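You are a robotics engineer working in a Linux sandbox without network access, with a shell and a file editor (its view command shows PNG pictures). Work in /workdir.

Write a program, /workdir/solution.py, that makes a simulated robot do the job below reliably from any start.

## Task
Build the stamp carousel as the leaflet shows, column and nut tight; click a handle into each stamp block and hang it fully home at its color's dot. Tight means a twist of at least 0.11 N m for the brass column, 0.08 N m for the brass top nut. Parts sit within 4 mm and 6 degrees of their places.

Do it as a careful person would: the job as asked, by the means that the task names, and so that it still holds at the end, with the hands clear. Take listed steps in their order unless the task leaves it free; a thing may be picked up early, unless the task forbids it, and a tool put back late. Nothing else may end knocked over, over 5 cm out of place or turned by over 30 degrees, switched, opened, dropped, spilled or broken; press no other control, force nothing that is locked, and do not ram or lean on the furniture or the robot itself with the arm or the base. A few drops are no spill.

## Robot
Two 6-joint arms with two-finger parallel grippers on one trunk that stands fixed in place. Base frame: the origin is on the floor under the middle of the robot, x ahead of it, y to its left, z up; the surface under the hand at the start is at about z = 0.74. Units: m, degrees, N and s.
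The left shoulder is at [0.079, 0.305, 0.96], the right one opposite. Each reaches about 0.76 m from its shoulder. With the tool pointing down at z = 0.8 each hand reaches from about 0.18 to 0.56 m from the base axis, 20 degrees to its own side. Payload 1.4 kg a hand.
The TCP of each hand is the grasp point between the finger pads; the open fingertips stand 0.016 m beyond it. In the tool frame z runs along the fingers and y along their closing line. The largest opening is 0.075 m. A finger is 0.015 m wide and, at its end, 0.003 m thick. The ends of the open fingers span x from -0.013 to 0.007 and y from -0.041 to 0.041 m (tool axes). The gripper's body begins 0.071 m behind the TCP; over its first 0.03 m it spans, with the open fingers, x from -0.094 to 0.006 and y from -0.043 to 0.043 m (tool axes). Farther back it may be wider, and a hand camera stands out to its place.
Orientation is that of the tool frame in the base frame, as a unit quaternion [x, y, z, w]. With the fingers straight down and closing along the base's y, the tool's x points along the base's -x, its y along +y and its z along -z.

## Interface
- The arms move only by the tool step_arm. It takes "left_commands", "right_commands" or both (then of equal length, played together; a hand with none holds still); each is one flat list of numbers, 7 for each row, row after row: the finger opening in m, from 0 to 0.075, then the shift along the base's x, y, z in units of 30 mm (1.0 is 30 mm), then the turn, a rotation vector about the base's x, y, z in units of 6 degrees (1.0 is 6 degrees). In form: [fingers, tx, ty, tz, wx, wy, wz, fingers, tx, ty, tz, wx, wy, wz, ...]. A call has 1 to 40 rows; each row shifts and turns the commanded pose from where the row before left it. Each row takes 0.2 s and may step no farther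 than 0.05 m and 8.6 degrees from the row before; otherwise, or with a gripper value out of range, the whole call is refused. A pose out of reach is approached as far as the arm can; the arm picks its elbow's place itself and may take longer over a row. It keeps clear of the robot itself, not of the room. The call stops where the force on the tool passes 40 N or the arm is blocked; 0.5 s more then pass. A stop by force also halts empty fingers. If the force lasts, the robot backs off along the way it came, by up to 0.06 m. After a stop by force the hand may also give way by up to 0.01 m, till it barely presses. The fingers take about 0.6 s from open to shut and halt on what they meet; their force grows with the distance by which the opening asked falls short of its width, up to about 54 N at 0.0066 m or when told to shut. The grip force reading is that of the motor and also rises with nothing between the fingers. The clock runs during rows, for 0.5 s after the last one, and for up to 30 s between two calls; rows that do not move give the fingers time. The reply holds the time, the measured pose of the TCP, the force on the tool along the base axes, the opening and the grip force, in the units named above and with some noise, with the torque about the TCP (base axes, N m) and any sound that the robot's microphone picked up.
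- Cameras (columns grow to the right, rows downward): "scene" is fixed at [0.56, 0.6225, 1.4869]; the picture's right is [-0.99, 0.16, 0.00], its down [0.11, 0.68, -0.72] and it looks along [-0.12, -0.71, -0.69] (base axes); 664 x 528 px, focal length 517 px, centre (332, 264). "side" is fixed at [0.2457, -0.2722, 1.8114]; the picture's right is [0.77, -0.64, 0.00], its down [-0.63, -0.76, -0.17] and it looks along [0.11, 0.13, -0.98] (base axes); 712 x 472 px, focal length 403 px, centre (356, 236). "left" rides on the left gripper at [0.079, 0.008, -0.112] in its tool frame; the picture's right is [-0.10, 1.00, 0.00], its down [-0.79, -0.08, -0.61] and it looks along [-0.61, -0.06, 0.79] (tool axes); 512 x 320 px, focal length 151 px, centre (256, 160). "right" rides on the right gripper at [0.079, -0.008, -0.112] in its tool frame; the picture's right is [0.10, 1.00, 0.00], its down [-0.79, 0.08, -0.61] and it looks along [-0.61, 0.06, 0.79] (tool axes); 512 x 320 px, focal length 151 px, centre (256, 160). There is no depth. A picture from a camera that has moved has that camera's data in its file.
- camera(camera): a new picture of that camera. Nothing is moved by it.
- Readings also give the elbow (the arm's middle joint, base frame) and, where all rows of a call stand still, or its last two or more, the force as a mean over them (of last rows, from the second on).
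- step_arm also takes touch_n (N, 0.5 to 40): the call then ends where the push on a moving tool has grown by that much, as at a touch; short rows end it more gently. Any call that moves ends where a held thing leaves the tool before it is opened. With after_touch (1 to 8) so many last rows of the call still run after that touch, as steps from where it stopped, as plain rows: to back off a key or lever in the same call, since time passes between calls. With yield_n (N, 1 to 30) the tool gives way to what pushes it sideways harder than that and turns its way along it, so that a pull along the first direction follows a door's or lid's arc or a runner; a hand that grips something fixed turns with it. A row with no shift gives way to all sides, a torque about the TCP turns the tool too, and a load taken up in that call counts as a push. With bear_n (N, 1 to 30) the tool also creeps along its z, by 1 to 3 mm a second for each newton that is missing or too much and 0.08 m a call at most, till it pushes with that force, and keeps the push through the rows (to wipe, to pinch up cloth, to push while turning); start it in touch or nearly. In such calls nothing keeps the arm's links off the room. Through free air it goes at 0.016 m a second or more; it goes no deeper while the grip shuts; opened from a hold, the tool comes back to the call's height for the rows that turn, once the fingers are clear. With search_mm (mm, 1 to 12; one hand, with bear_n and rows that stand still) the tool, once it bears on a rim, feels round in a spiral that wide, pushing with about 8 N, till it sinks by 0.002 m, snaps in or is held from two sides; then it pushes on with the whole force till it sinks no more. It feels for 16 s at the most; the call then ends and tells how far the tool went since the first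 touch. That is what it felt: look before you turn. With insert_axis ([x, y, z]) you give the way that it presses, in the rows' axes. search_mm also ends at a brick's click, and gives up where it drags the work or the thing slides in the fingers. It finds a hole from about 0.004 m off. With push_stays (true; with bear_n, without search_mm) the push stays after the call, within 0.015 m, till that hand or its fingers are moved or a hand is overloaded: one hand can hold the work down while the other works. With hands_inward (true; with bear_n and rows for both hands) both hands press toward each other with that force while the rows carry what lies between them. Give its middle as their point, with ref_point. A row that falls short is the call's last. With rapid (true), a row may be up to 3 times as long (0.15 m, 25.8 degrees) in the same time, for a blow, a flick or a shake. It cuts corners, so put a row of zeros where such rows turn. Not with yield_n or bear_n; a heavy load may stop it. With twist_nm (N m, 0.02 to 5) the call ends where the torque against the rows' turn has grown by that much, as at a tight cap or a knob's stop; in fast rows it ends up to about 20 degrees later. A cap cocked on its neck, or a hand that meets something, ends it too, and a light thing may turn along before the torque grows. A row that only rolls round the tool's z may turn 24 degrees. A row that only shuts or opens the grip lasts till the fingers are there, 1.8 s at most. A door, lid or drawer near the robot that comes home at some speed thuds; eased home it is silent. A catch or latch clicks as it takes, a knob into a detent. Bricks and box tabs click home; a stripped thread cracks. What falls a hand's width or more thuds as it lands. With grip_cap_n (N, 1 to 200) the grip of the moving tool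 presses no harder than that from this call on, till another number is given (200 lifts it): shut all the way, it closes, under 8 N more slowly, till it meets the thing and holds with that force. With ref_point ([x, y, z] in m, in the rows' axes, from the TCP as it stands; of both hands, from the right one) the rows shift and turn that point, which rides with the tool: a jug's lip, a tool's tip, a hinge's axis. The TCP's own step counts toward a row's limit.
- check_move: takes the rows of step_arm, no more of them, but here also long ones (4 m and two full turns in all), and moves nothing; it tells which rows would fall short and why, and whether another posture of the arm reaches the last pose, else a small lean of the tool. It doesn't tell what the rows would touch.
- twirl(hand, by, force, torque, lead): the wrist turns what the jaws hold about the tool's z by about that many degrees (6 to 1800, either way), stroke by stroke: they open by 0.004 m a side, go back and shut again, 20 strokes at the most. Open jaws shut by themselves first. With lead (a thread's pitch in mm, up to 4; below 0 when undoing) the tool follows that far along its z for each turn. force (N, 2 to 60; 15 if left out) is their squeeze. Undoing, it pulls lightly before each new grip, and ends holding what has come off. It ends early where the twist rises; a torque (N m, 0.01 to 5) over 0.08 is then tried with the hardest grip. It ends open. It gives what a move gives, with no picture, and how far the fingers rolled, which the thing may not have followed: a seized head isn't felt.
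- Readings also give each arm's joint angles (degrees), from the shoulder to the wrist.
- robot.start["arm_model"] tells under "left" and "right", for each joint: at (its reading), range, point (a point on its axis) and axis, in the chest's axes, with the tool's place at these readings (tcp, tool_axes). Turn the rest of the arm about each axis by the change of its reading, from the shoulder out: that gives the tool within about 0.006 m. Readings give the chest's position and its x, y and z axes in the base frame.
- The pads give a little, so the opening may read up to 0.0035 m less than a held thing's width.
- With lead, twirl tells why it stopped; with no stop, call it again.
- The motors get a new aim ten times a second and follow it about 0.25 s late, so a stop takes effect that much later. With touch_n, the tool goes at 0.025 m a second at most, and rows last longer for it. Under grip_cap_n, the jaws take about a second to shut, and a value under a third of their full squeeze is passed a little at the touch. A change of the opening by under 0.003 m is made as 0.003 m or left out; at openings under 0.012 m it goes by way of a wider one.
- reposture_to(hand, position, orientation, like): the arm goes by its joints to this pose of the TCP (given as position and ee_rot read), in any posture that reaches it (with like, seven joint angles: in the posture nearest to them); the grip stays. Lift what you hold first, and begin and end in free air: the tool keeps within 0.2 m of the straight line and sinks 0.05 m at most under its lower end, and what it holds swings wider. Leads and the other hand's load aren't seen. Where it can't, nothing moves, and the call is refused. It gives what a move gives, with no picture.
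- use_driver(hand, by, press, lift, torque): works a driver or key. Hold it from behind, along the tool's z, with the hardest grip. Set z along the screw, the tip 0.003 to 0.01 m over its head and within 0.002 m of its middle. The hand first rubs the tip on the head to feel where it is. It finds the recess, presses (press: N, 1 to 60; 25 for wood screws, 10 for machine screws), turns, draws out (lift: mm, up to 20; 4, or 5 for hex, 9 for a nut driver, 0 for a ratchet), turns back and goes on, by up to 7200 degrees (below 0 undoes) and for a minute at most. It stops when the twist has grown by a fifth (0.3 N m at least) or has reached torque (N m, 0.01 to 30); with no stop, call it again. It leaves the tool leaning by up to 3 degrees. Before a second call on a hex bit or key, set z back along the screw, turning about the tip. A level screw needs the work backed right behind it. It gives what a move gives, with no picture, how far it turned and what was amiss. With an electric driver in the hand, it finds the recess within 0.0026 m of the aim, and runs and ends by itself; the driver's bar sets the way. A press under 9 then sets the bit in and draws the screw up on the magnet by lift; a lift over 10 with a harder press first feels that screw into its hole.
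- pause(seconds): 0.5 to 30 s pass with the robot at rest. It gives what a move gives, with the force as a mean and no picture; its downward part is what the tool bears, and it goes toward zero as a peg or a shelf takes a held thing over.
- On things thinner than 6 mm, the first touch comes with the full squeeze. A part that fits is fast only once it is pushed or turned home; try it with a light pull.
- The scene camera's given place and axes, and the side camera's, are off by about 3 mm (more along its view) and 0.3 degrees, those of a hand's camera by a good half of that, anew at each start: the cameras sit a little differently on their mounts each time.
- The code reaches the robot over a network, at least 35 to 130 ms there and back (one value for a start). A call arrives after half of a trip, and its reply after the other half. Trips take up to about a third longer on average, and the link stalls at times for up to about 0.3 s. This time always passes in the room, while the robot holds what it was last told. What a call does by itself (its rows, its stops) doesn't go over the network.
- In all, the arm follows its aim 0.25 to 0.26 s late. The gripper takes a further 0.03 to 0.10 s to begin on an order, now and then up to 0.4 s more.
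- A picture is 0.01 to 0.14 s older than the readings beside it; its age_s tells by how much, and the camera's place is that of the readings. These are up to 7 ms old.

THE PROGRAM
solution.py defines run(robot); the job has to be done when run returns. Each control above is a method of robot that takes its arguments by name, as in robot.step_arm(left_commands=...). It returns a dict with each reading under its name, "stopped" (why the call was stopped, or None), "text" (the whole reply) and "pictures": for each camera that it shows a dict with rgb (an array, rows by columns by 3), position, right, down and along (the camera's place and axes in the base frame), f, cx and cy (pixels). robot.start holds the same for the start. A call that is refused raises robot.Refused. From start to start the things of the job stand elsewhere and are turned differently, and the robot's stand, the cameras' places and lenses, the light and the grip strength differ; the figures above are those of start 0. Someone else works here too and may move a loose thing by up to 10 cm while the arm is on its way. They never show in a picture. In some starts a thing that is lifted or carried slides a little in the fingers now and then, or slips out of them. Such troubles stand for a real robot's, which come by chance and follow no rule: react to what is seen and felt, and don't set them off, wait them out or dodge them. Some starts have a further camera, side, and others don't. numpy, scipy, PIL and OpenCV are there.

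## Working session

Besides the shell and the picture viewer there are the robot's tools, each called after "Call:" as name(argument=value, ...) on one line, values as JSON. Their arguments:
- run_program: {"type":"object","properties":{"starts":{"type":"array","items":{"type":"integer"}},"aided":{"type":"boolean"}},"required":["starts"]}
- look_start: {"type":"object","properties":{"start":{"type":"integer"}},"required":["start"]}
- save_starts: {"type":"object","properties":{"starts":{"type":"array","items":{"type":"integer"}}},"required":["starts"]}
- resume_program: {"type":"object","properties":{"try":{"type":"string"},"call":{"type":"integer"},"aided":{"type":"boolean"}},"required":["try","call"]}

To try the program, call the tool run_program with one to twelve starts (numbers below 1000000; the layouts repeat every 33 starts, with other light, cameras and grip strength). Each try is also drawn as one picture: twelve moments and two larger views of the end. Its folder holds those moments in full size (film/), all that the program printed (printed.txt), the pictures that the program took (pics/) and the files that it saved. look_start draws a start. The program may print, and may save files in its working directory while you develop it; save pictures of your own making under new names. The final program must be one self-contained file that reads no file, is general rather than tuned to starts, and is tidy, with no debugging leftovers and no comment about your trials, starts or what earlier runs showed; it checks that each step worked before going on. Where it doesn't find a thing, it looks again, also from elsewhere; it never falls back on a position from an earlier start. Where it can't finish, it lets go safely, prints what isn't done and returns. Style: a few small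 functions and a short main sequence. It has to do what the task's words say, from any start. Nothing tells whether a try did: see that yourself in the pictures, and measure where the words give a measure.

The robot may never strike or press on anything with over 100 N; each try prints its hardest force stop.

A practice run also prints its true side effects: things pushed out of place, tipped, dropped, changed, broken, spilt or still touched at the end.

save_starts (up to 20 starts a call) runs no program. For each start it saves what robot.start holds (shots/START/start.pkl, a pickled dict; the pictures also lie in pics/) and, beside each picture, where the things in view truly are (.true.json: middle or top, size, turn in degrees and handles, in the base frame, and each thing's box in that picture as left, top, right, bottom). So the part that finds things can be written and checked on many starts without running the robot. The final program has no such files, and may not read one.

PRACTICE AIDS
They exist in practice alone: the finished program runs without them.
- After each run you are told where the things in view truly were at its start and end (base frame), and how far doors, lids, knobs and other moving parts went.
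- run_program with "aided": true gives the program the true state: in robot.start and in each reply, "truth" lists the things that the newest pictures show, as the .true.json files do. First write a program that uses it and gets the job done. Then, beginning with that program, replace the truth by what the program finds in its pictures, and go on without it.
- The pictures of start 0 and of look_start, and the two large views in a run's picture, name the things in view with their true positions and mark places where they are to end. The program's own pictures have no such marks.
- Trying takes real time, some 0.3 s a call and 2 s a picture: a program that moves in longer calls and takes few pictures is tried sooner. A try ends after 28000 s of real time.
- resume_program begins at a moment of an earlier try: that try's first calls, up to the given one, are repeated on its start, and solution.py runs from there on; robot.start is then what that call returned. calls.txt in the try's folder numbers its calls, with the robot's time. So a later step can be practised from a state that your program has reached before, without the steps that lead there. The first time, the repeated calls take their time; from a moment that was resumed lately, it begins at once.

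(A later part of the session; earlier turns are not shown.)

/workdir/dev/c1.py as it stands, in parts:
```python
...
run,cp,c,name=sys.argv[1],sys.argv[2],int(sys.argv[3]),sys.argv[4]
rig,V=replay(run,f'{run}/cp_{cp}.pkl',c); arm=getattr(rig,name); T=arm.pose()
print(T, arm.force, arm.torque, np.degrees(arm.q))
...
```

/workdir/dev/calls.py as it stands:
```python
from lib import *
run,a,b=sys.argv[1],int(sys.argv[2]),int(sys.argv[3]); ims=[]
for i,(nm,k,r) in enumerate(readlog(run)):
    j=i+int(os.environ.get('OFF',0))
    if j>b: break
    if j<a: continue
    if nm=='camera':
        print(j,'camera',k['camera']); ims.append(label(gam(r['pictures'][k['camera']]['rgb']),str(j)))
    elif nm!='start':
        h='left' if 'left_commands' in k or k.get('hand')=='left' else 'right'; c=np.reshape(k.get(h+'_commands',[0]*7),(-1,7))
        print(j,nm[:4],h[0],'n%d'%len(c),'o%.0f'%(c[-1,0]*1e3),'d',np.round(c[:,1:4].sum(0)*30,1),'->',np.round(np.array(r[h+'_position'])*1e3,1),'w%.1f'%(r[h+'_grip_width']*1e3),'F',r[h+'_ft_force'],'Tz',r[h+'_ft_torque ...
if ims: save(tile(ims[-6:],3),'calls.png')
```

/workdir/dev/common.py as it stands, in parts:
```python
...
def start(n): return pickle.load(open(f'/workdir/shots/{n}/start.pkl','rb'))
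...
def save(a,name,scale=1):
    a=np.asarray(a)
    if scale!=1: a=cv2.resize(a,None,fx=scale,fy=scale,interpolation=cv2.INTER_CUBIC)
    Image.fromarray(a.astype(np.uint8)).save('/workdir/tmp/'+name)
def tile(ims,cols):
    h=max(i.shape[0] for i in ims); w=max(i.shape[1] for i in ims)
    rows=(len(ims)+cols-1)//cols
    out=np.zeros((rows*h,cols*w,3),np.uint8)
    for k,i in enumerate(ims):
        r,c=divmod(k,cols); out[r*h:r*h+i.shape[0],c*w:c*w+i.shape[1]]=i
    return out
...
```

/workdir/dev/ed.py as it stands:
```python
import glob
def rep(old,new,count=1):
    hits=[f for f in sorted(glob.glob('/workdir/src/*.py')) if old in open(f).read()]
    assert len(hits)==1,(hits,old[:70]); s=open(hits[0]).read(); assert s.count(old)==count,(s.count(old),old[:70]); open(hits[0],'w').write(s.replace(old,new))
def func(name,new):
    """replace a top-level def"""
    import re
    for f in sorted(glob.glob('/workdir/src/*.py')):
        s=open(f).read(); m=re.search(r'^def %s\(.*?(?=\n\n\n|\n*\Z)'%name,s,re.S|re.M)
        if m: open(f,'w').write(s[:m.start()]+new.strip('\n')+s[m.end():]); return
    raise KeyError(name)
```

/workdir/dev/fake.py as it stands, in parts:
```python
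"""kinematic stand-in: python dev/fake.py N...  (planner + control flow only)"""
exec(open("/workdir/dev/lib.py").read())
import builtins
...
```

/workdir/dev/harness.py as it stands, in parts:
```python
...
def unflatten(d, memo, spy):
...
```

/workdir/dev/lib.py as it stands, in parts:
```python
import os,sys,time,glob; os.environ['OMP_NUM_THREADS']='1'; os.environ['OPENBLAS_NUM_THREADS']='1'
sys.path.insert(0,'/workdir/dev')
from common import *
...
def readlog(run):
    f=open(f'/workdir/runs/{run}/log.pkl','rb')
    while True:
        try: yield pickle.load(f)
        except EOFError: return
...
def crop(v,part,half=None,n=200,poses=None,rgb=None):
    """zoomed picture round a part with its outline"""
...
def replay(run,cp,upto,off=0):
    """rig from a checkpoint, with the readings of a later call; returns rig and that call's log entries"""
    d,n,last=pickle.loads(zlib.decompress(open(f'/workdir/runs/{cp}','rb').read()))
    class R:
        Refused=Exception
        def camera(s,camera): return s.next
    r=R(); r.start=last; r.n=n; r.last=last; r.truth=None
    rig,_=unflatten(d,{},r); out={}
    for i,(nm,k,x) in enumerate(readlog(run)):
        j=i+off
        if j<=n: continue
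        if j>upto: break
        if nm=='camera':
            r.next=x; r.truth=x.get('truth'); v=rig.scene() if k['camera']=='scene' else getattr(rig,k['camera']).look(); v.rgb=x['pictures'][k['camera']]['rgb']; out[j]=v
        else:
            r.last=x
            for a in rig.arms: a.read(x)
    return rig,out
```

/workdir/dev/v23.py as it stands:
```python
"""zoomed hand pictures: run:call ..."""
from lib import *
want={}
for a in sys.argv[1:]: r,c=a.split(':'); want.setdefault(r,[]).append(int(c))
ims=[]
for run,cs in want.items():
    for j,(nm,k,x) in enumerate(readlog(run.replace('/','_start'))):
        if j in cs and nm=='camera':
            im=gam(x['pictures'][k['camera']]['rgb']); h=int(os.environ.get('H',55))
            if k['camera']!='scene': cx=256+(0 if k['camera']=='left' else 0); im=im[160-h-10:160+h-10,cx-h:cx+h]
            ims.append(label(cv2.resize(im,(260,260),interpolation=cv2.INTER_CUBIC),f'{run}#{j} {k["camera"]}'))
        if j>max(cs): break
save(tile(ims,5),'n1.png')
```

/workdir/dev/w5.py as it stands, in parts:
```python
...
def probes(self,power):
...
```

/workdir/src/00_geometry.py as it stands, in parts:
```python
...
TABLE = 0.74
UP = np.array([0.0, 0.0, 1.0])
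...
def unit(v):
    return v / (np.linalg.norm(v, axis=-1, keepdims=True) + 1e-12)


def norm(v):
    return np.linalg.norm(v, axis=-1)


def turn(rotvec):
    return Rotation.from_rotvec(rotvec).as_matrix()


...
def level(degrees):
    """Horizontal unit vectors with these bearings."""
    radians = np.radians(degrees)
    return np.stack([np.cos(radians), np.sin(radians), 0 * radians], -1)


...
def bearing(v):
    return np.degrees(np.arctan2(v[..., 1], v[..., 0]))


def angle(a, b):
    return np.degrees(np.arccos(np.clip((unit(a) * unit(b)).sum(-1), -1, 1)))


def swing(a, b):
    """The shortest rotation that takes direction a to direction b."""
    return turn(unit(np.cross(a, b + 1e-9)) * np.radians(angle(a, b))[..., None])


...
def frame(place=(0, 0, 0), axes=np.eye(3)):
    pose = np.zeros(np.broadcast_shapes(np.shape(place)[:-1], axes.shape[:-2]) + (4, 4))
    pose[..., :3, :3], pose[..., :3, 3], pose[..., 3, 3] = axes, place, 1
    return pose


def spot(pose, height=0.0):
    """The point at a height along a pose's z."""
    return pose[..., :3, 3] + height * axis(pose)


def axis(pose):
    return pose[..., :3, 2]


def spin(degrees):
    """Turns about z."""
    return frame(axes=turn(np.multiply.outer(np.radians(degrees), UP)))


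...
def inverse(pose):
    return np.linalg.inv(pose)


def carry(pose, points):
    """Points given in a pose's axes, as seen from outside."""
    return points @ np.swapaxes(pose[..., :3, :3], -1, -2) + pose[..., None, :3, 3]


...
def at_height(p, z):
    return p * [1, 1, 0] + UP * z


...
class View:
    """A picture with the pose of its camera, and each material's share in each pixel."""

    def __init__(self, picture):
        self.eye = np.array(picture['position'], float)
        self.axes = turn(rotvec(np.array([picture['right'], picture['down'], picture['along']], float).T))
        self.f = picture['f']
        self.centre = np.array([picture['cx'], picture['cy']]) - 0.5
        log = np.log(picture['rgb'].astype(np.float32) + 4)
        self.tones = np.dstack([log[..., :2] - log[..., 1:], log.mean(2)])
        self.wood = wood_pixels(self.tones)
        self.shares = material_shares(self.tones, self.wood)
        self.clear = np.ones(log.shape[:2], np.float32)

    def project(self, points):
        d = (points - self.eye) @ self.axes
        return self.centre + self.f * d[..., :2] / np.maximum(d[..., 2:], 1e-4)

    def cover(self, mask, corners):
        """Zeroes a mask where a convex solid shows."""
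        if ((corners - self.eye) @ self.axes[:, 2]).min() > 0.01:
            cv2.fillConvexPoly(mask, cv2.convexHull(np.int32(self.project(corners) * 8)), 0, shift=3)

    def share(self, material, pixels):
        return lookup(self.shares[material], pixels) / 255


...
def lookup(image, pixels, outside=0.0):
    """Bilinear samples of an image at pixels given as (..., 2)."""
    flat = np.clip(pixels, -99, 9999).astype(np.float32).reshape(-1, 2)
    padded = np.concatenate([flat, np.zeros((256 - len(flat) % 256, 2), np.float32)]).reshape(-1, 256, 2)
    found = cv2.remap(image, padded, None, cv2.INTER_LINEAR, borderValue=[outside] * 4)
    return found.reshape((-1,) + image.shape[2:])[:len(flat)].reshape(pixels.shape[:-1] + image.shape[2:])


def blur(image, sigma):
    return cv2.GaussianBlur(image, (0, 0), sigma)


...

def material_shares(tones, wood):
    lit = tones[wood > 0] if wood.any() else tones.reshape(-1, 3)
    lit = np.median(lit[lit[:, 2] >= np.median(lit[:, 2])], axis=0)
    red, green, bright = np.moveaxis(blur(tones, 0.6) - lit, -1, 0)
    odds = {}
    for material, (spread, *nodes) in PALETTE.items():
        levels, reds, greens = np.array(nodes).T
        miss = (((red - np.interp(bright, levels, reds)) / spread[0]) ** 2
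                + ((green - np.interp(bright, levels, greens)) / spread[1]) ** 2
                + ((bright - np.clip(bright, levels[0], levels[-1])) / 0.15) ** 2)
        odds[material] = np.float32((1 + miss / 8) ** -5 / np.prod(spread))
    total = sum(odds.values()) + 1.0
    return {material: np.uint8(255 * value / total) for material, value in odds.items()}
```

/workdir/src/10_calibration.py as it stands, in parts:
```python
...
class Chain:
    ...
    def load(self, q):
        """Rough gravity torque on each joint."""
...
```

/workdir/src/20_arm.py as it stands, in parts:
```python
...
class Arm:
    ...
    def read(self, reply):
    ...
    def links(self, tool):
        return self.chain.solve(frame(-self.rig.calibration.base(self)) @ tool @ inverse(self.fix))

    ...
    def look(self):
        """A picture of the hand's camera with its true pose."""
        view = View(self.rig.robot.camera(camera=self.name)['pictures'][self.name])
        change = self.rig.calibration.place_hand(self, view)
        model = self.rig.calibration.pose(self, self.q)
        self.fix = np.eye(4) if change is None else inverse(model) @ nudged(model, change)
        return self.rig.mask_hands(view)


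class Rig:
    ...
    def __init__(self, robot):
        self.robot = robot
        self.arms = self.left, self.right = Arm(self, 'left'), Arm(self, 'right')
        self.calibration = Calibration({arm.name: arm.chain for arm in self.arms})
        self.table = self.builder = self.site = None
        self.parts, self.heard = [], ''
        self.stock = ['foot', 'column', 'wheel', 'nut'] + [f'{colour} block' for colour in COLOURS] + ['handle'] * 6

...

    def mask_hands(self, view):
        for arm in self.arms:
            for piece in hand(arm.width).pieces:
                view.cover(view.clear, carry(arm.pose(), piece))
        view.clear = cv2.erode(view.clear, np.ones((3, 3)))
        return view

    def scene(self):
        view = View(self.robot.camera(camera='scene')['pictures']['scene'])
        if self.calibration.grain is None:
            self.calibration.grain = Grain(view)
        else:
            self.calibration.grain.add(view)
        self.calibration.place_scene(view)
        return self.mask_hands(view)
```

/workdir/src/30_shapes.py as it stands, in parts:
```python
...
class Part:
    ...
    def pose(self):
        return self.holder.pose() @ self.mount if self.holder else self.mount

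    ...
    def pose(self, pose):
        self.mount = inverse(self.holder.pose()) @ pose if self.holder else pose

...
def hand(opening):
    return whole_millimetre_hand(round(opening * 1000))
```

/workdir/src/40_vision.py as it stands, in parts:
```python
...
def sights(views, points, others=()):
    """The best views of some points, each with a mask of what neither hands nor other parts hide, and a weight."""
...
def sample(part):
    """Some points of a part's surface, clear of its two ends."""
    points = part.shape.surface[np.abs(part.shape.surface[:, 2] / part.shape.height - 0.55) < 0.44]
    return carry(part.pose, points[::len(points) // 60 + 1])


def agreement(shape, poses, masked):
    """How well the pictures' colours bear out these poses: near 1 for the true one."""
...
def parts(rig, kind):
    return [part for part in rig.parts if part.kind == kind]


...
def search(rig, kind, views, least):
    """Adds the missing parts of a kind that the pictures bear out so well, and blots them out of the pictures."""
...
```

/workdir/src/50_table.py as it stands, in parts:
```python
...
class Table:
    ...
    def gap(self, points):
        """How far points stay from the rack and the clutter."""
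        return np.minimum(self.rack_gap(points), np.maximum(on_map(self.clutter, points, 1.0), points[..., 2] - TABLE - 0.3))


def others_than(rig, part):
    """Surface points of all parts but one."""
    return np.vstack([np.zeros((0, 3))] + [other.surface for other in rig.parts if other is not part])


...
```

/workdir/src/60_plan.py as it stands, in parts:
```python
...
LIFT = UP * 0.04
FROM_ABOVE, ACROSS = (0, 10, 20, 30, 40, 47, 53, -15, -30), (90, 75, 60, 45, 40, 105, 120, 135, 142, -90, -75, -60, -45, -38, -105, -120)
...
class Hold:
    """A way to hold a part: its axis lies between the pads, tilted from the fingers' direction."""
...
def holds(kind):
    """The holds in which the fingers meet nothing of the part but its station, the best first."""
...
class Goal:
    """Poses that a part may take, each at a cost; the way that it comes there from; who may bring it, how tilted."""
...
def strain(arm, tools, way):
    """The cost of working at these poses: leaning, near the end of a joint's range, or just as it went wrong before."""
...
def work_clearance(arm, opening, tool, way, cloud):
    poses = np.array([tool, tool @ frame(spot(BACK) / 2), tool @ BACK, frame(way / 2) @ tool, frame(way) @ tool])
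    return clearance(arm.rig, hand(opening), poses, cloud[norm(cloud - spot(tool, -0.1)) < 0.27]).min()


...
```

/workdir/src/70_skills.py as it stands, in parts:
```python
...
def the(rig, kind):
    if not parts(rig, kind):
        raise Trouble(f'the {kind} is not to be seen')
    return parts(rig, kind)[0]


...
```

```bash
cd /workdir && python - <<'E'
import sys; sys.path.insert(0,'/workdir/dev')
from ed import *
rep('''    """A picture with the pose of its camera, and each material's share in each pixel."""

    def __init__(self, picture):''','''    """A picture with the pose of its camera, and each material's share in each pixel.  Colours are judged
    against the tone that the table's wood has in that camera; a first picture learns it."""

    def __init__(self, picture, usual=None):''')
rep('''        self.wood = wood_pixels(self.tones)
        self.shares = material_shares(self.tones, self.wood)
''','''        self.usual = self.table_tone() if usual is None else usual
        self.wood = wood_pixels(self.tones, self.usual)
        self.shares = material_shares(self.tones - (lit(self.tones[self.wood > 0]) if self.wood.mean() > 0.01 else self.usual))
''')
rep('''    def cover(self, mask, corners):''','''    def table_tone(self):
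        near = np.array(list(product(np.arange(0.25, 0.55, 0.005), np.arange(-0.45, 0.45, 0.005), [TABLE])))
        return lit(lookup(self.tones, self.project(near))[lookup(np.ones_like(self.tones[..., 0]), self.project(near)) == 1])

    def cover(self, mask, corners):''')
func('wood_pixels','''def lit(tones):
    """The middle tone of the brighter half of some pixels."""
    return np.median(tones[tones[:, 2] >= np.median(tones[:, 2])], axis=0)


def wood_pixels(tones, usual):
    """The mask of bare table, known by its tint."""
    near = np.all(np.abs(blur(tones - np.float32(usual), 0.8)[..., :2]) < [0.07, 0.13], axis=-1)
    return cv2.erode(cv2.medianBlur(np.uint8(near), 3), np.ones((5, 5)))''')
rep('''def material_shares(tones, wood):
    lit = tones[wood > 0] if wood.any() else tones.reshape(-1, 3)
    lit = np.median(lit[lit[:, 2] >= np.median(lit[:, 2])], axis=0)
    red, green, bright = np.moveaxis(blur(tones, 0.6) - lit, -1, 0)''','''def material_shares(tones):
    red, green, bright = np.moveaxis(blur(tones, 0.6), -1, 0)''')
rep('''        view = View(self.rig.robot.camera(camera=self.name)['pictures'][self.name])
''','''        view = self.rig.picture(self.name)
''')
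rep('''        view = View(self.robot.camera(camera='scene')['pictures']['scene'])
''','''        view = self.picture('scene')
''')
rep('''    def mask_hands(self, view):''','''    def picture(self, camera):
        return View(self.robot.camera(camera=camera)['pictures'][camera], self.wood[camera])

    def mask_hands(self, view):''')
rep('''        self.table = self.builder = self.site = None
''','''        self.wood = {camera: View(robot.start['pictures'][camera]).usual for camera in ('left', 'right', 'scene')}
        self.table = self.builder = self.site = None
''')
s=open('/workdir/dev/lib.py').read()
s=s.replace("    rig,_=unflatten(d,{},r); out={}\n","    rig,_=unflatten(d,{},r); out={}\n    st=next(readlog(run))[2]; rig.wood={c:View(st['pictures'][c]).usual for c in ('left','right','scene')}\n")
open('/workdir/dev/lib.py','w').write(s)
E
cd dev && cat > x2.py <<'E'
from lib import *
import glob
S=[(d.split('/')[-2],pickle.load(open(d,'rb'))) for d in sorted(glob.glob('/workdir/shots/*/start.pkl'))]
A={c:[] for c in ('scene','left','right')}
for n,s in S:
    for c in A:
        v=View(s['pictures'][c]); l=lit(v.tones[v.wood>0]); A[c].append(np.r_[l-v.usual,v.wood.mean()])
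        if np.abs(l-v.usual)[:2].max()>0.02: print(n,c,v.usual,l)
for c in A:
    a=np.array(A[c]); print(c,len(a),'\n',a.min(0),'\n',a.mean(0),'\n',a.max(0))
E
python x2.py; python v23.py 033/17:460 033/17:486 033/17:457 033/17:484; grep -B1 "TROUBLE" ../runs/033_start17/notes.txt ../runs/033_start10/notes.txt | cut -c1-200
```

```text
12 scene [0.1   0.185 4.984] [0.086 0.159 5.002]
26 scene [0.131 0.154 4.981] [0.118 0.128 5.016]
28 scene [0.123 0.162 5.105] [0.11  0.141 5.134]
32 scene [0.103 0.192 4.991] [0.083 0.158 5.054]
32 left [0.11  0.164 5.045] [0.096 0.143 5.106]
7 scene [0.1   0.132 4.972] [0.088 0.111 5.03 ]
scene 48 
 [-0.02  -0.033 -0.031  0.201] 
 [-0.006 -0.009  0.024  0.289] 
 [0.01  0.016 0.14  0.419]
left 48 
 [-0.014 -0.022  0.001  0.122] 
 [-0.004 -0.005  0.018  0.21 ] 
 [0.001 0.002 0.088 0.376]
right 48 
 [-0.007 -0.017 -0.045  0.098] 
 [-0.002 -0.002  0.005  0.242] 
 [0.005 0.011 0.09  0.415]
../runs/033_start17/notes.txt-  #460 meas handle sc 0.08 d[0.0 0.0 0.0] r0.0 at [452.3 -207.3 753.9] true-[1.1 -1.3 1.2] tilt 91.4/90 FAILED
../runs/033_start17/notes.txt:TROUBLE the handle is not where it should be
--
../runs/033_start17/notes.txt-  #486 meas handle sc 0.11 d[0.0 0.0 0.0] r0.0 at [455.8 -309.0 752.0] true-[2.2 -2.2 0.3] tilt 89.4/90 FAILED
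../runs/033_start17/notes.txt:TROUBLE the handle is not where it should be
--
../runs/033_start17/notes.txt-  #602 meas handle sc 0.09 d[0.0 0.0 0.0] r0.0 at [292.1 -203.4 753.3] true-[1.1 -1.0 0.9] tilt 90.8/90 FAILED
../runs/033_start17/notes.txt:TROUBLE the handle is not where it should be
--
../runs/033_start17/notes.txt-   rim  [6.0 -9.1 2.1] [0.8 0.1 6.5]
../runs/033_start17/notes.txt:TROUBLE (practice: recovery from a failed seat)
--
../runs/033_start17/notes.txt-  #771 meas handle sc 0.13 d[0.0 0.0 0.0] r0.0 at [453.9 -207.9 749.3] true-[1.9 -1.5 -1.2] tilt 87.1/90 FAILED
../runs/033_start17/notes.txt:TROUBLE the handle is not where it should be
--
../runs/033_start17/notes.txt-  #797 meas handle sc 0.06 d[0.0 0.0 0.0] r0.0 at [452.8 -206.0 752.7] true-[1.7 -0.0 0.6] tilt 90.3/90 FAILED
../runs/033_start17/notes.txt:TROUBLE the handle is not where it should be
--
../runs/033_start17/notes.txt-  #823 meas handle sc 0.09 d[0.0 0.0 0.0] r0.0 at [452.5 -206.9 753.5] true-[1.4 -0.9 0.8] tilt 91.3/90 FAILED
../runs/033_start17/notes.txt:TROUBLE the handle is not where it should be
--
../runs/033_start17/notes.txt-#853 t=1718 hand_over handle
../runs/033_start17/notes.txt:TROUBLE the left hand finds no free way
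--
../runs/033_start10/notes.txt-   rim  [6.2 -3.3 -3.1] [0.9 0.6 6.1]
../runs/033_start10/notes.txt:TROUBLE (practice: recovery from a failed seat)
--
../runs/033_start10/notes.txt-  #214 meas wheel sc 0.17 d[0.0 0.0 0.0] r0.0 at [580.8 -107.7 739.4] true-[-54.0 4.4 -0.6] tilt 0.9/0 FAILED
../runs/033_start10/notes.txt:TROUBLE the wheel is not where it should be
--
../runs/033_start10/notes.txt-#913 t=1725 pressed r [379.9 -30.1 797.9] lean 9 yaw 44 F [-0.6, 0.7, 25.6] Tz -0.02 w 0.0236  
../runs/033_start10/notes.txt:TROUBLE the handle does not click into the yellow block
```

```bash
cd /workdir/dev && cat > x3.py <<'E'
from lib import *
run='033_start17'; ims=[]
for cp,c,at in (('6',460,[452.3,-207.3]),('6',457,[452.3,-207.3]),('6',486,[455.8,-309.0]),('8',602,[292.1,-203.4])):
    rig,V=replay(run,run+f'/cp_{cp}.pkl',c)
    if c not in V: c=max(V)
    v=V[c]; p=min(parts(rig,'handle'),key=lambda p:norm(spot(p.pose)[:2]*1000-at))
    print(c,v.usual,lit(v.tones[v.wood>0]),v.wood.mean(), agreement(p.shape,p.pose[None],sights([v],sample(p))))
    P=v.project(carry(p.pose,p.shape.probes[0][-1][1])); 
    T=lookup(blur(v.tones,0.6),P)-lit(v.tones[v.wood>0]); print(np.percentile(T,[10,50,90],axis=0).T)
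    ims.append(crop(v,p,n=300)); ims.append(crop(v,p,n=300,rgb=np.dstack([v.shares['brass'],v.shares['walnut'],v.shares['dark']])))
save(tile(ims,4),'n1.png')
E
python x3.py
```

```text
460 [0.153 0.138 4.871] [0.161 0.153 4.69 ] 0.446453857421875 [0.072]
[[-0.271 -0.165 -0.089]
 [-0.522 -0.431 -0.343]
 [-1.214 -1.077 -0.889]]
457 [0.153 0.138 4.871] [0.159 0.15  4.745] 0.40364990234375 [0.149]
[[-0.233 -0.117 -0.047]
 [-0.486 -0.383 -0.325]
 [-1.204 -1.008 -0.87 ]]
486 [0.153 0.138 4.871] [0.158 0.148 4.72 ] 0.4598876953125 [0.1]
[[-0.244 -0.13  -0.053]
 [-0.517 -0.413 -0.325]
 [-1.175 -0.967 -0.812]]
602 [0.153 0.138 4.871] [0.161 0.153 4.88 ] 0.32491455078125 [0.259]
[[-0.225 -0.131 -0.07 ]
 [-0.464 -0.392 -0.305]
 [-1.272 -1.1   -0.863]]
```

View /workdir/tmp/n1.png

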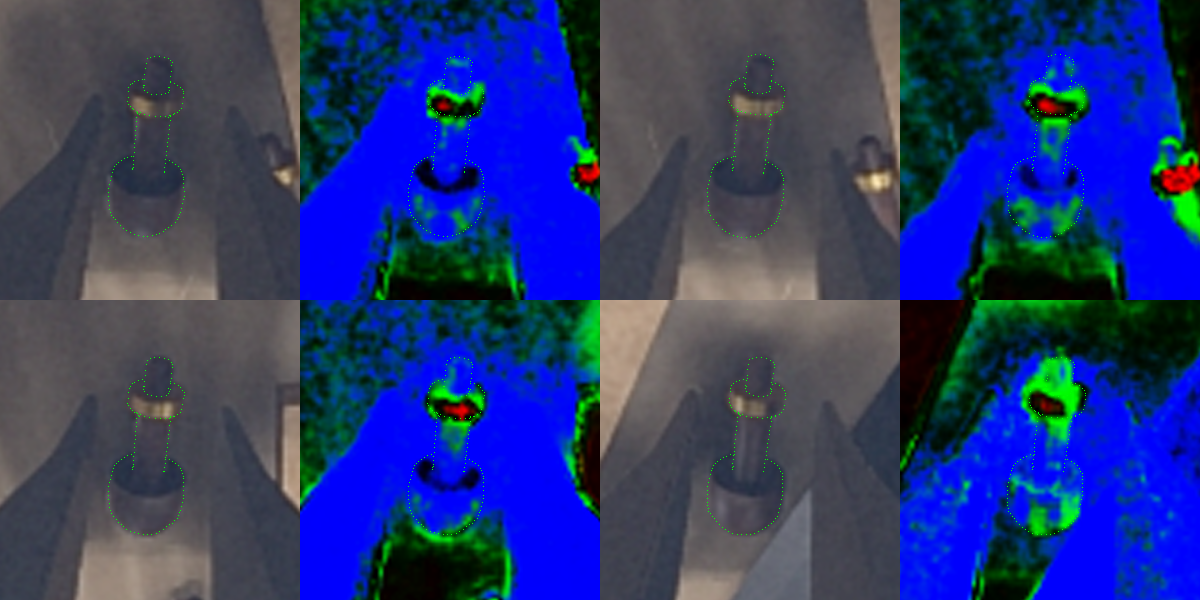

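```bash
cd /workdir/dev && cat > x4.py <<'E'
import re,glob,numpy as np
R={0:[],1:[]}; gone=[]
for f in sorted(glob.glob('../runs/03[0-3]_start*/notes.txt')+glob.glob('../runs/02[89]_start*/notes.txt')):
    if '033_start14' in f: continue
    L=open(f).read().split('\n')
    for i,l in enumerate(L):
        if re.search(r' pick [LR] ',l):
            for k in (0,1):
                m=re.search(r'#(\d+) meas (.*) sc (\S+) .* at \[.*true-\[(\S+) (\S+) (\S+)\]',L[i+1+k])
                if not m: break
                e=np.hypot(float(m[4]),float(m[5])); row=(float(m[3]),m[2],f.split('/')[2],int(m[1]),round(e),k)
                (gone if e>15 else R[k]).append(row)
for k in R:
    a=sorted(R[k]); print(k,len(a),np.percentile([r[0] for r in a],[1,5,50])); print(*a[:14],sep='\n')
print(*sorted(gone),sep='\n')
E
python x4.py
```

```text
0 689 [0.2088 0.37   0.61  ]
(0.02, 'handle', '030_start3', 577, 12, 0)
(0.13, 'handle', '033_start17', 771, 2, 0)
(0.16, 'handle', '033_start17', 457, 2, 0)
(0.16, 'yellow stamp', '031_start12', 831, 2, 0)
(0.18, 'handle', '030_start11', 1234, 9, 0)
(0.2, 'handle', '030_start0', 723, 2, 0)
(0.2, 'handle', '033_start17', 821, 2, 0)
(0.21, 'handle', '033_start17', 484, 3, 0)
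(0.23, 'column', '033_start16', 45, 3, 0)
(0.24, 'purple block', '029_start0', 619, 2, 0)
(0.25, 'handle', '030_start11', 738, 4, 0)
(0.25, 'handle', '033_start17', 600, 1, 0)
(0.28, 'nut', '031_start7', 274, 4, 0)
(0.3, 'column', '033_start17', 63, 2, 0)
1 683 [0.1182 0.25   0.59  ]
(0.06, 'handle', '033_start17', 797, 2, 1)
(0.07, 'yellow stamp', '031_start12', 834, 2, 1)
(0.08, 'handle', '033_start17', 460, 2, 1)
(0.09, 'handle', '033_start17', 602, 1, 1)
(0.09, 'handle', '033_start17', 823, 2, 1)
(0.1, 'yellow block', '029_start2', 869, 2, 1)
(0.11, 'handle', '033_start17', 486, 3, 1)
(0.12, 'nut', '031_start15', 275, 1, 1)
(0.12, 'yellow block', '029_start2', 921, 1, 1)
(0.13, 'handle', '033_start1', 949, 4, 1)
(0.13, 'yellow block', '029_start2', 843, 1, 1)
(0.14, 'nut', '033_start17', 208, 6, 1)
(0.16, 'handle', '030_start11', 397, 2, 1)
(0.16, 'handle', '030_start11', 764, 4, 1)
(-0.02, 'foot', '029_start2', 41, 65, 1)
(-0.01, 'handle', '030_start11', 714, 33, 0)
(-0.0, 'handle', '031_start4', 666, 40, 0)
(0.0, 'purple block', '031_start11', 531, 93, 0)
(0.09, 'wheel', '030_start0', 268, 63, 0)
(0.12, 'wheel', '030_start9', 211, 72, 0)
(0.14, 'column', '033_start3', 51, 85, 1)
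(0.17, 'column', '033_start3', 49, 81, 0)
(0.17, 'wheel', '031_start13', 242, 62, 0)
(0.17, 'wheel', '033_start10', 214, 54, 0)
(0.19, 'column', '029_start10', 45, 70, 0)
(0.37, 'handle', '030_start3', 799, 36, 0)
(0.39, 'handle', '030_start0', 601, 37, 1)
(0.42, 'handle', '030_start3', 801, 35, 1)
(0.46, 'handle', '031_start13', 703, 16, 1)
(0.49, 'handle', '031_start13', 701, 17, 0)
(0.52, 'handle', '030_start3', 768, 32, 1)
(0.56, 'wheel', '031_start6', 285, 16, 1)
(0.61, 'handle', '030_start0', 598, 38, 0)
(0.61, 'wheel', '031_start6', 283, 16, 0)
(0.64, 'handle', '031_start31', 882, 29, 0)
(0.67, 'handle', '030_start3', 718, 32, 1)
(0.69, 'handle', '030_start3', 716, 34, 0)
(0.74, 'handle', '030_start3', 766, 33, 0)
```

```bash
cd /workdir/dev && grep -n "column" ../runs/033_start3/notes.txt | cut -c1-170 | sed -n 1,22p; cat w4.py; python calls.py 033_start3 47 56; cat map2.py
```

```text
15:===== screw the column on call 47 t 97.0
16:  #47 t=97 route column cost 30.0  (0.6s)
17:  #47 t=97 route column cost 8.9 R s67 tilt-60 at[-1.0 14.0] o37 c5.4 (0.6s)
18:  #47 t=97 route column cost 2.6 L s37 tilt-105 at[-8.0 8.0] o38 c1.1 | R s101 tilt0 at[-4.0 5.0] o28 c1.0 (0.1s)
19:  #47 t=97 route column cost 10.5 R s37 tilt-45 at[-1.0 14.0] o38 c5.5 (0.7s)
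20:  #47 t=97 route column cost 2.5 L s37 tilt-105 at[-8.0 8.0] o38 c1.1 | R s101 tilt0 at[-4.0 5.0] o28 c1.0 (0.1s)
21:  #47 t=97 route column cost 8.8 R s67 tilt-60 at[-1.0 14.0] o37 c5.4 (0.6s)
22:  #47 t=97 route column cost 30.0  (0.1s)
23:#47 t=97 pick R column
24:  #49 meas column sc 0.17 d[1.2 -7.8 -0.4] r10.8 at [731.2 -188.2 754.2] true-[-44.5 -67.4 -0.1] tilt 91.2/91 
25:  #51 meas column sc 0.14 d[2.5 -5.8 -0.4] r9.8 at [728.9 -188.6 753.6] true-[-40.1 -75.3 -0.5] tilt 91.1/91 
42:  #78 t=150 route column cost 30.0  (0.2s)
43:  #78 t=150 route column cost 30.0  (0.8s)
44:  #78 t=150 route column cost 30.0  (0.8s)
45:  #78 t=150 route column cost 30.0  (0.8s)
46:TROUBLE no hand can take the column where it belongs
61:  #97 meas column sc 0.64 d[-0.2 1.5 0.2] r0.4 at [707.2 -102.2 753.3] true-[-1.3 -1.0 -1.1] tilt 91.4/91 
63:  #97 t=198 route column cost 30.0  (0.2s)
64:  #97 t=198 route column cost 30.0  (0.8s)
65:  #97 t=198 route column cost 30.0  (0.8s)
66:  #97 t=198 route column cost 30.0  (0.8s)
67:TROUBLE no hand can take the column where it belongs
import sys; sys.argv=sys.argv[:1]
exec(open('/workdir/dev/fake.py').read())
rig=world(21); col=the(rig,'column')
cloud=others_than(rig,col); res=[]
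G=Goal(col.pose @ spin(bearing(col.pose[2, :3])) @ spin(np.arange(0,360,5)))
for arm,st,tilt,x,z,skew in product(rig.arms,((13,27,18),(30,44,17.6)),(-45,-40,-37,130,135,140,143),(-.001,),(.011,.014),(0,20,-20,35,-35)):
    h=Hold(st,tilt,np.array([x,0,z]),0.01 if skew==0 else 0.03)
    m=h.mount@frame(UP*h.height,turn(np.radians([skew,0,0])))@frame(-UP*h.height)
    g=col.shape.gap(carry(inverse(m),hand(h.opening).surface)).min()
    g2=hand(h.width+0.002).gap(carry(h.mount,col.shape.surface)).min()
    tools=G.poses@inverse(m); low=carry(tools, hand(h.opening).corners)[..., 2].min(-1)-TABLE
    wr=carry(tools,np.array([[-0.044,0,-0.2]]))[:,0]
    room=arm.room(tools)
    for t,l,r in zip(tools,low,room):
        if l>0 and r>-80: res.append((-r,arm.name,st,tilt,x,z,skew,'low %.1f gap %.1f %.1f'%(l*1e3,g*1e3,g2*1e3),'lean %.0f'%(angle(axis(t),-UP)),np.degrees(arm.links(t)).round(0), 'hc %.1f'%h.cost,'cl %.1f'%(1e3*work_clearance(arm,h.opening,t,LIFT,cloud))))
for r in sorted(res,key=lambda r:r[0])[:25]: print('%.1f'%-r[0],*r[1:])
47 camera right
48 step r n10 o37 d [ 254.3 -113.6  -25.4] -> [ 647.5 -237.6  806. ] w37.0 F [-4.0, 0.2, 0.3] Tz -0.04 t103 
49 camera right
50 step r n5 o37 d [ 11.7   6.1 -21.8] -> [ 659.7 -234.4  785. ] w37.0 F [-4.2, -1.7, 0.0] Tz 0.01 t105 
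51 camera right
52 step r n8 o37 d [ 18.   -8.7 -21.7] -> [ 680.3 -239.9  765.2] w37.0 F [-2.0, 0.4, 1.2] Tz -0.05 t108 
53 step r n2 o37 d [-2.9 -2.  -1.5] -> [ 679.9 -240.6  764.7] w37.0 F [-1.8, 0.0, -0.6] Tz -0.02 t109 
54 step r n2 o37 d [-2.3  0.8 -1. ] -> [ 678.8 -240.2  764.8] w37.0 F [2.1, 0.3, 1.3] Tz -0.01 t110 
55 step r n2 o37 d [-1.3 -1.5 -0.7] -> [ 678.3 -241.1  764.7] w37.0 F [2.2, 1.5, 1.0] Tz -0.01 t112 
56 step r n1 o0 d [0. 0. 0.] -> [ 677.2 -241.2  764.1] w0.0 F [-0.2, 0.5, 0.1] Tz 0.0 t113 
from lib import *
ims=[]
for run in sys.argv[1:]:
    d,n,last=pickle.loads(zlib.decompress(open(f'/workdir/runs/{run}/cp_0.pkl','rb').read())); rig,_=unflatten(d,{},None); tb=rig.table; S=1
    im=np.uint8(np.dstack([(tb.clutter<0)*200,tb.top*50+tb.bare*30,(tb.rack_gap(GRID)<0)*160]))
    for p in rig.parts:
        for c in np.int32((p.surface[:,:2]-GRID[0,0,:2])/CELL): im[c[0],c[1]]=255
    ims.append(label(np.ascontiguousarray(im[::-1,::-1]),run))
    k=int(run.split('start')[1])%33
    if run.startswith('03'): pickle.dump((tb.__dict__,[(p.kind,p.pose,p.score) for p in rig.parts]),open(f'/workdir/tmp/w{k}.pkl','wb'))
save(tile(ims,4),'d1.png')
```

```bash
cd /workdir/dev && cat > x5.py <<'E'
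from lib import *
run='033_start3'
rig,V=replay(run,run+'/cp_1.pkl',97); col=the(rig,'column')
t=[t for t in rig.robot.truth if 'column' in t['name']][0]; print(t['centre'],t['yaw'],t['tilt'])
c=np.array(t['centre']); a=unit(c-np.array([.7085,-.1012,.7544])); col.pose=frame(c-a*0.0585,swing(UP,a)); print(bearing(a))
cloud=others_than(rig,col); res=[]
G=Goal(col.pose @ spin(bearing(col.pose[2, :3])) @ spin(np.arange(0,360,5)))
arm=rig.right
for st,tilt,x,z,skew,mg in product(((13,27,18),(30,44,17.6),(60,74,17.2)),(-90,-75,-60,-50,-40,90,105,120,130,140),(-.001,),(.011,.014),(0,20,-20,35,-35,45,-45),(0.006,0.012,0.02)):
    h=Hold(st,tilt,np.array([x,0,z]),mg)
    m=frame(spot(h.mount,h.height),turn(np.radians([0,0,skew]))@h.mount[:3,:3])@frame(-UP*h.height)
    g=col.shape.gap(carry(inverse(m),hand(h.opening).surface)).min()
    if g<0.001: continue
    tools=G.poses@inverse(m); low=carry(tools, hand(h.opening).corners)[..., 2].min(-1)-TABLE
    room=arm.room(tools)
    for t,l,r in zip(tools,low,room):
        if l>0 and r>-80: res.append((-r,st,tilt,x,z,skew,mg,'low %.1f gap %.1f'%(l*1e3,g*1e3),'lean %.0f'%(angle(axis(t),-UP)),np.degrees(arm.links(t)).round(0), 'hc %.1f'%h.cost,'cl %.1f'%(1e3*work_clearance(arm,h.opening,t,LIFT,cloud))))
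print(len(res))
for r in sorted(res,key=lambda r:r[0])[:20]: print('%.1f'%-r[0],*r[1:])
E
python x5.py; python map2.py 033_start{1,2,3,9,10,14,16,17,21,22,23,32}
```

```text
[0.729, -0.156, 0.753] 20.0 91
-69.48980056340125
4
8.7 (13, 27, 18) 105 -0.001 0.014 -20 0.006 low 0.1 gap 1.1 lean 37 [ 15.  75.  46.  24. 101. 106.] hc 5.6 cl 0.2
6.1 (30, 44, 17.6) 120 -0.001 0.014 45 0.012 low 1.3 gap 2.2 lean 51 [ 19.  78.  41.  16. 118.  45.] hc 5.3 cl 3.3
2.7 (13, 27, 18) -90 -0.001 0.014 0 0.006 low 0.6 gap 3.7 lean 35 [ 18.  80.  33.  32.  87. -91.] hc 5.1 cl -1.3
2.0 (30, 44, 17.6) -90 -0.001 0.014 0 0.006 low 0.2 gap 6.5 lean 35 [ 17.  81.  32.  33.  86. -92.] hc 5.1 cl 0.5
```

```bash
cd /workdir/dev && cat > x6.py <<'E'
from lib import *
run='033_start3'
rig,V=replay(run,run+'/cp_1.pkl',48); col=the(rig,'column'); arm=rig.right
def hs(stations,tilts,margins,skews=(0,),xs=(-.001,-.004),zs=(.011,.014),lim=7):
    out=[]
    for st,tilt,x,z,skew,mg in product(stations,tilts,xs,zs,skews,margins):
        h=Hold(st,tilt,np.array([x,0,z]),mg)
        h.mount=frame(spot(h.mount,h.height),turn(np.radians([0,0,skew]))@h.mount[:3,:3])@frame(-UP*h.height)
        if col.shape.gap(carry(inverse(h.mount),hand(h.opening).surface)).min()>0.0025 and h.cost<lim: out.append(h)
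    return out
ST=((30,44,17.6),(60,74,17.2))
sets={'now':([h for h in holds('column') if h.height<0.09],15),
 'fine':([h for h in holds('column') if h.height<0.09],5),
 'fine+narrow':(hs(ST,ACROSS,(0.01,0.005)),5),
 'narrow':(hs(ST,ACROSS,(0.01,0.005)),15),
 'skew':(hs(ST,ACROSS,(0.012,),(0,25,-25)),5)}
for name,(H,step) in sets.items():
    M=inverse(np.array([h.mount for h in H])); C=np.array([hand(h.opening).corners for h in H]); row=[]
    for psi in range(0,360,20):
        best=0
        for D in np.arange(0.58,0.73,0.01):
            a=level(13+psi); c=at_height(arm.chain.root+level(13)*D,0.7535); a=unit(a-UP*0.026)
            pose=frame(c-a*0.0585,swing(UP,a)); tools=(pose@spin(bearing(pose[2,:3]))@spin(np.arange(0,360,step)))[None]@M[:,None]
            ok=(np.einsum('hrj,hnj->hrn',tools[:,:,2,:3],C)+tools[:,:,2,3:]).min(-1)>TABLE
            if np.isfinite(strain(arm,tools[ok],LIFT)).any(): best=D
            else: break
        row.append('%3.0f'%(best*1e3))
    print('%-12s'%name,len(H),*row)
E
python x6.py
```

```text
now          199 720 730 710 660 600 600 640 670 680 690 680 670 640 600 600 660 710 730
fine         199 720 730 720 680 640 640 670 680 690 690 690 680 670 640 640 680 720 730
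fine+narrow  232 720 730 730 710 700 690 690 710 720 720 720 710 690 690 700 710 730 730
narrow       232 720 730 730 710 660 660 690 700 710 720 710 700 690 660 660 710 730 730
skew         316 720 730 730 700 670 660 690 710 720 720 720 710 690 660 670 700 730 730
```

```bash
cd /workdir/runs && for s in 9 10 16; do echo "--- $s"; grep -B14 "TROUBLE the handle does not click" 033_start$s/notes.txt | grep -v route | cut -c1-175; done
```

```text
--- 9
  #410 meas orange block sc 0.94 d[0.2 1.2 0.1] r0.1 at [358.2 388.2 739.6] true-[1.2 -0.8 0.1] tilt 0.1/0 
   rim  [3.4 -10.0 3.7] [ 0.6  0.6 11.1]
   peck [-1.2 0.0 0.0] [-0.5 0.4 3.7] [-0.1  0.2  7.8]
   peck [-2.0 -0.4 0.0] [-2.4 -1.3 3.9] [ 1.  -0.8  7.2]
   peck [-2.0 0.4 0.0] [-0.8 1.3 4.0] [-0.2  1.2  6. ]
   peck [-2.4 0.4 0.0] [-4.5 -0.6 3.8] [-0.4 -0.3  7.8]
   peck [-2.4 0.4 0.0] [-4.1 -0.4 4.0] [ 0.1 -0.2  8. ]
   peck [-0.8 -1.2 0.0] [-0.4 -0.5 3.6] [0.1 0.5 6.5]
   peck [-2.4 0.4 0.0] [-2.5 -0.1 3.9] [0.2 0.9 8.3]
   peck [-0.8 -2.0 0.0] [-1.6 -2.4 3.9] [-0.2 -0.5  6.8]
   peck [-2.4 1.6 0.0] [-2.6 1.9 3.9] [0.5 0.4 6. ]
   peck [0.4 -1.6 0.0] [-1.0 -2.0 -2.1] [-0.9  0.6  2.8]
#472 t=888 pressed l [355.8 385.6 807.6] lean 1 yaw 16 F [-0.7, 0.5, 16.2] Tz -0.03 w 0.0233  
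#473 t=890 pressed l [355.9 385.5 806.9] lean 1 yaw 16 F [-0.5, 1.8, 23.9] Tz 0.02 w 0.0232  
TROUBLE the handle does not click into the orange block
--- 10
  #858 meas handle sc 0.69 d[-0.0 0.9 -0.2] r0.4 at [415.9 71.4 750.0] true-[-2.6 2.6 -1.3] tilt 88.7/90 
  #862 meas handle sc 0.47 d[-1.5 -1.0 0.7] r2.2 in hand [-5.8 1.1 9.3] a[-0.96 -0.03 -0.28] true-[-2.9 1.2 -0.7] tilt 87.0/90 
#862 t=1637 hand_over handle
  #866 meas handle sc 0.32 d[-1.6 1.8 0.5] r1.0 in hand [-3.8 -0.3 8.4] a[-0.96 -0.01 -0.28] true-[-1.9 2.2 0.8] tilt 63.1/66 
  #870 meas handle sc 0.34 d[-0.6 -0.4 -0.4] r1.0 in hand [-3.8 -0.6 8.3] a[-0.96 -0.02 -0.27] true-[-1.5 2.0 1.5] tilt 63.9/66 
#875 t=1671 seat R yellow block
  #879 meas handle sc 0.62 d[2.7 3.2 0.8] r9.2 in hand [-7.8 0.4 3.6] a[-0.06  0.15 -0.99] true-[0.1 4.7 0.4] tilt 9.8/14 
  #879 meas yellow block sc 0.92 d[0.4 1.0 0.1] r0.2 at [391.5 -20.0 740.6] true-[-0.5 3.0 1.1] tilt 0.1/0 
   rim  [7.0 -7.2 0.1] [-0.8  0.   6.1]
   peck [0.0 0.0 0.0] [0.5 -0.4 0.8] [0.8 0.  5. ]
   peck [-1.2 0.0 0.0] [-2.7 0.8 0.3] [-1.8 -2.3  4.1]
   peck [-0.8 0.0 0.0] [-2.0 -1.3 -5.2] [1.8 1.1 5. ]
#912 t=1723 pressed r [382.6 -27.2 801.2] lean 9 yaw 44 F [-0.7, -0.5, 17.7] Tz -0.01 w 0.0234  
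#913 t=1725 pressed r [379.9 -30.1 797.9] lean 9 yaw 44 F [-0.6, 0.7, 25.6] Tz -0.02 w 0.0236  
TROUBLE the handle does not click into the yellow block
--- 16
  #881 meas handle sc 0.16 d[-0.3 -2.6 -0.1] r1.6 in hand [-5.0 0.6 10.2] a[-0.95 -0.01 -0.3 ] true-[-0.2 -2.1 6.0] tilt 7.3/12 
  #884 meas handle sc 0.11 d[0.0 0.0 0.0] r0.0 in hand [-5.0 0.6 10.2] a[-0.95 -0.01 -0.3 ] true-[-0.4 -2.1 5.9] tilt 7.3/12 FAILED
#891 t=1754 seat L green block
  #895 meas handle sc 0.56 d[0.0 0.0 0.0] r0.0 in hand [-2.9 0.0 3.6] a[-0.01  0.   -1.  ] true-[-1.0 -1.6 5.8] tilt 0.7/9 FAILED
  #895 meas green block sc 0.91 d[0.1 0.6 -0.1] r0.1 at [316.6 -28.0 739.9] true-[1.6 -3.0 0.4] tilt 0.1/0 
   rim  [-8.4 -4.8 4.2] [-0.7  1.8  9.1]
   peck [-0.8 1.6 0.0] [-0.4 1.3 4.2] [ 0.6 -0.7  7.7]
   peck [-2.0 1.6 0.0] [-2.4 1.6 4.4] [ 1.9 -1.8 10.9]
   peck [-0.8 2.8 0.0] [-1.3 3.1 4.3] [ 1.3 -1.4 10. ]
   peck [-1.2 0.0 0.0] [-0.9 0.2 4.0] [-0.1  0.8  8.1]
   peck [0.8 2.4 0.0] [1.0 2.0 4.0] [ 0.1 -0.2  8. ]
   peck [0.8 0.0 0.0] [-0.3 1.3 -1.7] [-0.1  0.5  6.1]
#941 t=1821 pressed l [315.3 -23.9 805.2] lean 0 yaw -53 F [-1.0, -0.9, 17.3] Tz -0.02 w 0.0234  
#942 t=1823 pressed l [315.2 -22.6 801.6] lean 1 yaw -54 F [-1.3, -0.3, 22.6] Tz 0.02 w 0.0234  
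TROUBLE the handle does not click into the green block
```

```bash
cd /workdir/runs && for s in 1 32; do echo "--- $s"; grep -B24 "TROUBLE the .* does not go in" 033_start$s/notes.txt | grep -v route | cut -c1-175 | awk '/peck/{n++; if(n%14>5||n%14==0) next}1'; done; grep -h "TROUBLE" 033_start*/notes.txt | cut -c1-70 | sort | uniq -c | sort -rn
```

```text
--- 1
#454 t=893 pick R handle
  #457 meas handle sc 0.60 d[-0.3 -0.4 -0.0] r2.5 at [397.4 -362.5 747.9] true-[-1.8 -2.2 3.4] tilt 2.5/0 
  #459 meas handle sc 0.59 d[0.1 0.2 0.0] r1.3 at [396.9 -363.2 747.9] true-[-1.9 -2.3 3.4] tilt 2.3/0 
  #467 meas handle sc 0.41 d[-0.1 -0.9 -0.1] r2.9 in hand [-4.9 -0.9 4.8] a[ 0.04 -0.03 -1.  ] true-[-1.2 -2.1 2.6] tilt 4.8/1 
#467 t=919 seat R red block
  #470 meas handle sc 0.54 d[-0.5 -0.8 0.1] r1.1 in hand [-4.1 -0.3 4.6] a[ 0.05 -0.04 -1.  ] true-[-2.0 -1.9 2.2] tilt 1.3/4 
  #470 meas red block sc 0.91 d[-0.7 0.4 -0.3] r0.2 at [309.6 62.7 739.4] true-[-2.4 -0.3 -0.1] tilt 0.1/0 
   rim  [10.7 4.2 2.2] [-0.9  2.3  8.4]
   peck [0.0 -0.8 0.0] [-0.7 -0.2 2.4] [-1.1 -2.   6. ]
   peck [0.8 -1.2 0.0] [0.9 -0.9 2.4] [-1.2 -1.   5.3]
   peck [-0.4 -2.0 0.0] [-0.0 -1.8 2.4] [-1.3 -1.   6.3]
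   peck [0.8 0.8 0.0] [1.8 -1.0 2.3] [-1.4 -2.8  4.4]
   peck [0.8 0.8 0.0] [1.4 0.1 2.4] [-0.1  0.9  7. ]
TROUBLE the handle does not go in
--
  #714 meas handle sc 0.59 d[0.2 0.5 -0.1] r0.6 at [273.8 -353.5 752.0] true-[-1.1 -2.3 0.8] tilt 88.4/90 
  #716 meas handle sc 0.60 d[-0.2 0.1 -0.2] r1.1 at [273.5 -353.4 752.7] true-[-1.3 -2.2 1.0] tilt 89.4/90 
  #720 meas handle sc 0.59 d[1.6 0.3 0.5] r2.2 in hand [-3.6 0.5 10.5] a[ 1.    0.03 -0.03] true-[-1.4 -1.7 0.7] tilt 88.1/90 
#720 t=1331 hand_over handle
  #724 meas handle sc 0.54 d[-0.6 -0.6 -0.2] r0.6 in hand [-3.7 -0.4 10.8] a[ 1.    0.03 -0.04] true-[-2.3 -1.7 0.5] tilt 72.2/74 
  #727 meas handle sc 0.50 d[0.1 0.1 0.2] r0.3 in hand [-3.7 -0.4 10.8] a[ 1.    0.03 -0.04] true-[-2.4 -1.7 0.4] tilt 71.9/74 
#736 t=1360 seat L purple block
  #740 meas handle sc 0.56 d[0.0 -1.3 1.4] r5.7 in hand [-4.2 -1.0 2.2] a[-0.1   0.04 -0.99] true-[-2.7 1.2 1.5] tilt 5.8/2 
  #740 meas purple block sc 0.95 d[1.1 -1.0 -0.1] r0.1 at [309.9 79.4 739.6] true-[-1.1 -0.6 0.1] tilt 0.0/0 
   rim  [-7.8 -7.3 1.6] [ 1.5 -1.  10. ]
   peck [-0.4 0.4 0.0] [-0.3 0.6 1.2] [ 0.1 -0.6  8.8]
   peck [-0.8 -0.8 0.0] [-1.0 -1.4 1.1] [-0.1  0.9  9.2]
   peck [-1.6 0.8 0.0] [-1.3 0.2 1.2] [-0.7 -0.2  7.3]
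   peck [1.2 0.0 0.0] [3.0 -1.0 1.4] [-0.4 -1.1  8.4]
   peck [0.8 0.0 0.0] [1.5 -0.2 1.3] [-0.4 -0.5  7.1]
TROUBLE the handle does not go in
--- 32
  #750 meas handle sc 0.60 d[0.1 -2.7 0.1] r1.0 at [559.3 278.1 746.0] true-[-1.9 2.8 -1.1] tilt 82.4/82 
  #752 meas handle sc 0.56 d[-0.1 0.2 0.0] r0.4 at [559.2 278.4 746.3] true-[-2.0 3.0 -1.0] tilt 82.7/82 
  #759 meas handle sc 0.57 d[-0.0 -0.5 0.3] r1.3 in hand [-6.7 -0.2 12.0] a[ 0.96 -0.01 -0.28] true-[-1.7 3.1 -3.4] tilt 81.2/87 
#759 t=1523 hand_over handle
  #763 meas handle sc 0.61 d[-0.3 0.9 -0.5] r0.8 in hand [-7.8 -0.2 11.5] a[ 0.96 -0.   -0.27] true-[-1.9 -0.4 -2.8] tilt 30.0/35 
  #766 meas handle sc 0.47 d[0.0 0.0 0.0] r0.0 in hand [-7.8 -0.2 11.5] a[ 0.96 -0.   -0.27] true-[-2.2 -0.6 -2.6] tilt 30.0/35 FAILED
#772 t=1552 seat R green block
  #776 meas handle sc 0.58 d[-0.4 1.2 1.0] r2.7 in hand [-4.8 1.2 10.6] a[ 0.04 -0.04 -1.  ] true-[-0.7 3.6 -0.6] tilt 2.6/1 
  #776 meas green block sc 0.91 d[0.0 -2.3 -0.0] r0.2 at [395.6 -36.9 740.1] true-[-1.4 3.1 0.6] tilt 0.1/0 
   rim  [9.2 -4.7 -1.5] [1.4 0.9 6.1]
   peck [0.4 0.4 0.0] [1.1 1.4 -1.6] [-1.2 -1.8  4. ]
   peck [0.0 0.0 0.0] [-0.7 1.0 -1.8] [-1.1 -0.4  6.6]
   peck [0.8 -0.4 0.0] [2.0 0.6 -1.9] [2.7 1.9 6.9]
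   peck [0.4 -0.8 0.0] [0.3 -0.7 -1.5] [ 0.1 -0.3  6.3]
   peck [-1.2 -0.8 0.0] [-1.6 -2.5 -1.7] [1.5 1.8 9.7]
TROUBLE the handle does not go in
     11 TROUBLE (practice: recovery from a failed seat)
      8 TROUBLE the handle is not where it should be
      7 TROUBLE the column is not where it should be
      7 TROUBLE no hand can take the column where it belongs
      3 TROUBLE the wheel is not where it should be
      3 TROUBLE the right hand missed its hold
      3 TROUBLE the handle does not go in
      2 TROUBLE the right arm stopped: stopped in row 7 (right hand): the held
      2 TROUBLE the right arm stopped: stopped in row 6 (right hand): the held
      2 TROUBLE the green stamp is not where it should be
      1 TROUBLE the right arm stopped: stopped in row 8 (right hand): the held
      1 TROUBLE the right arm stopped: stopped in row 32 (right hand): the hel
      1 TROUBLE the right arm stopped: stopped in row 11 (right hand): the hel
      1 TROUBLE the red stamp is not where it should be
      1 TROUBLE the purple stamp is not where it should be
      1 TROUBLE the left hand finds no free way
      1 TROUBLE the left arm stopped: stopped in row 1 (right hand): the held 
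      1 TROUBLE the left arm stopped: out of reach
      1 TROUBLE the handle does not click into the yellow block
      1 TROUBLE the handle does not click into the orange block
      1 TROUBLE the handle does not click into the green block
      1 TROUBLE something is in the way of the right hand
```

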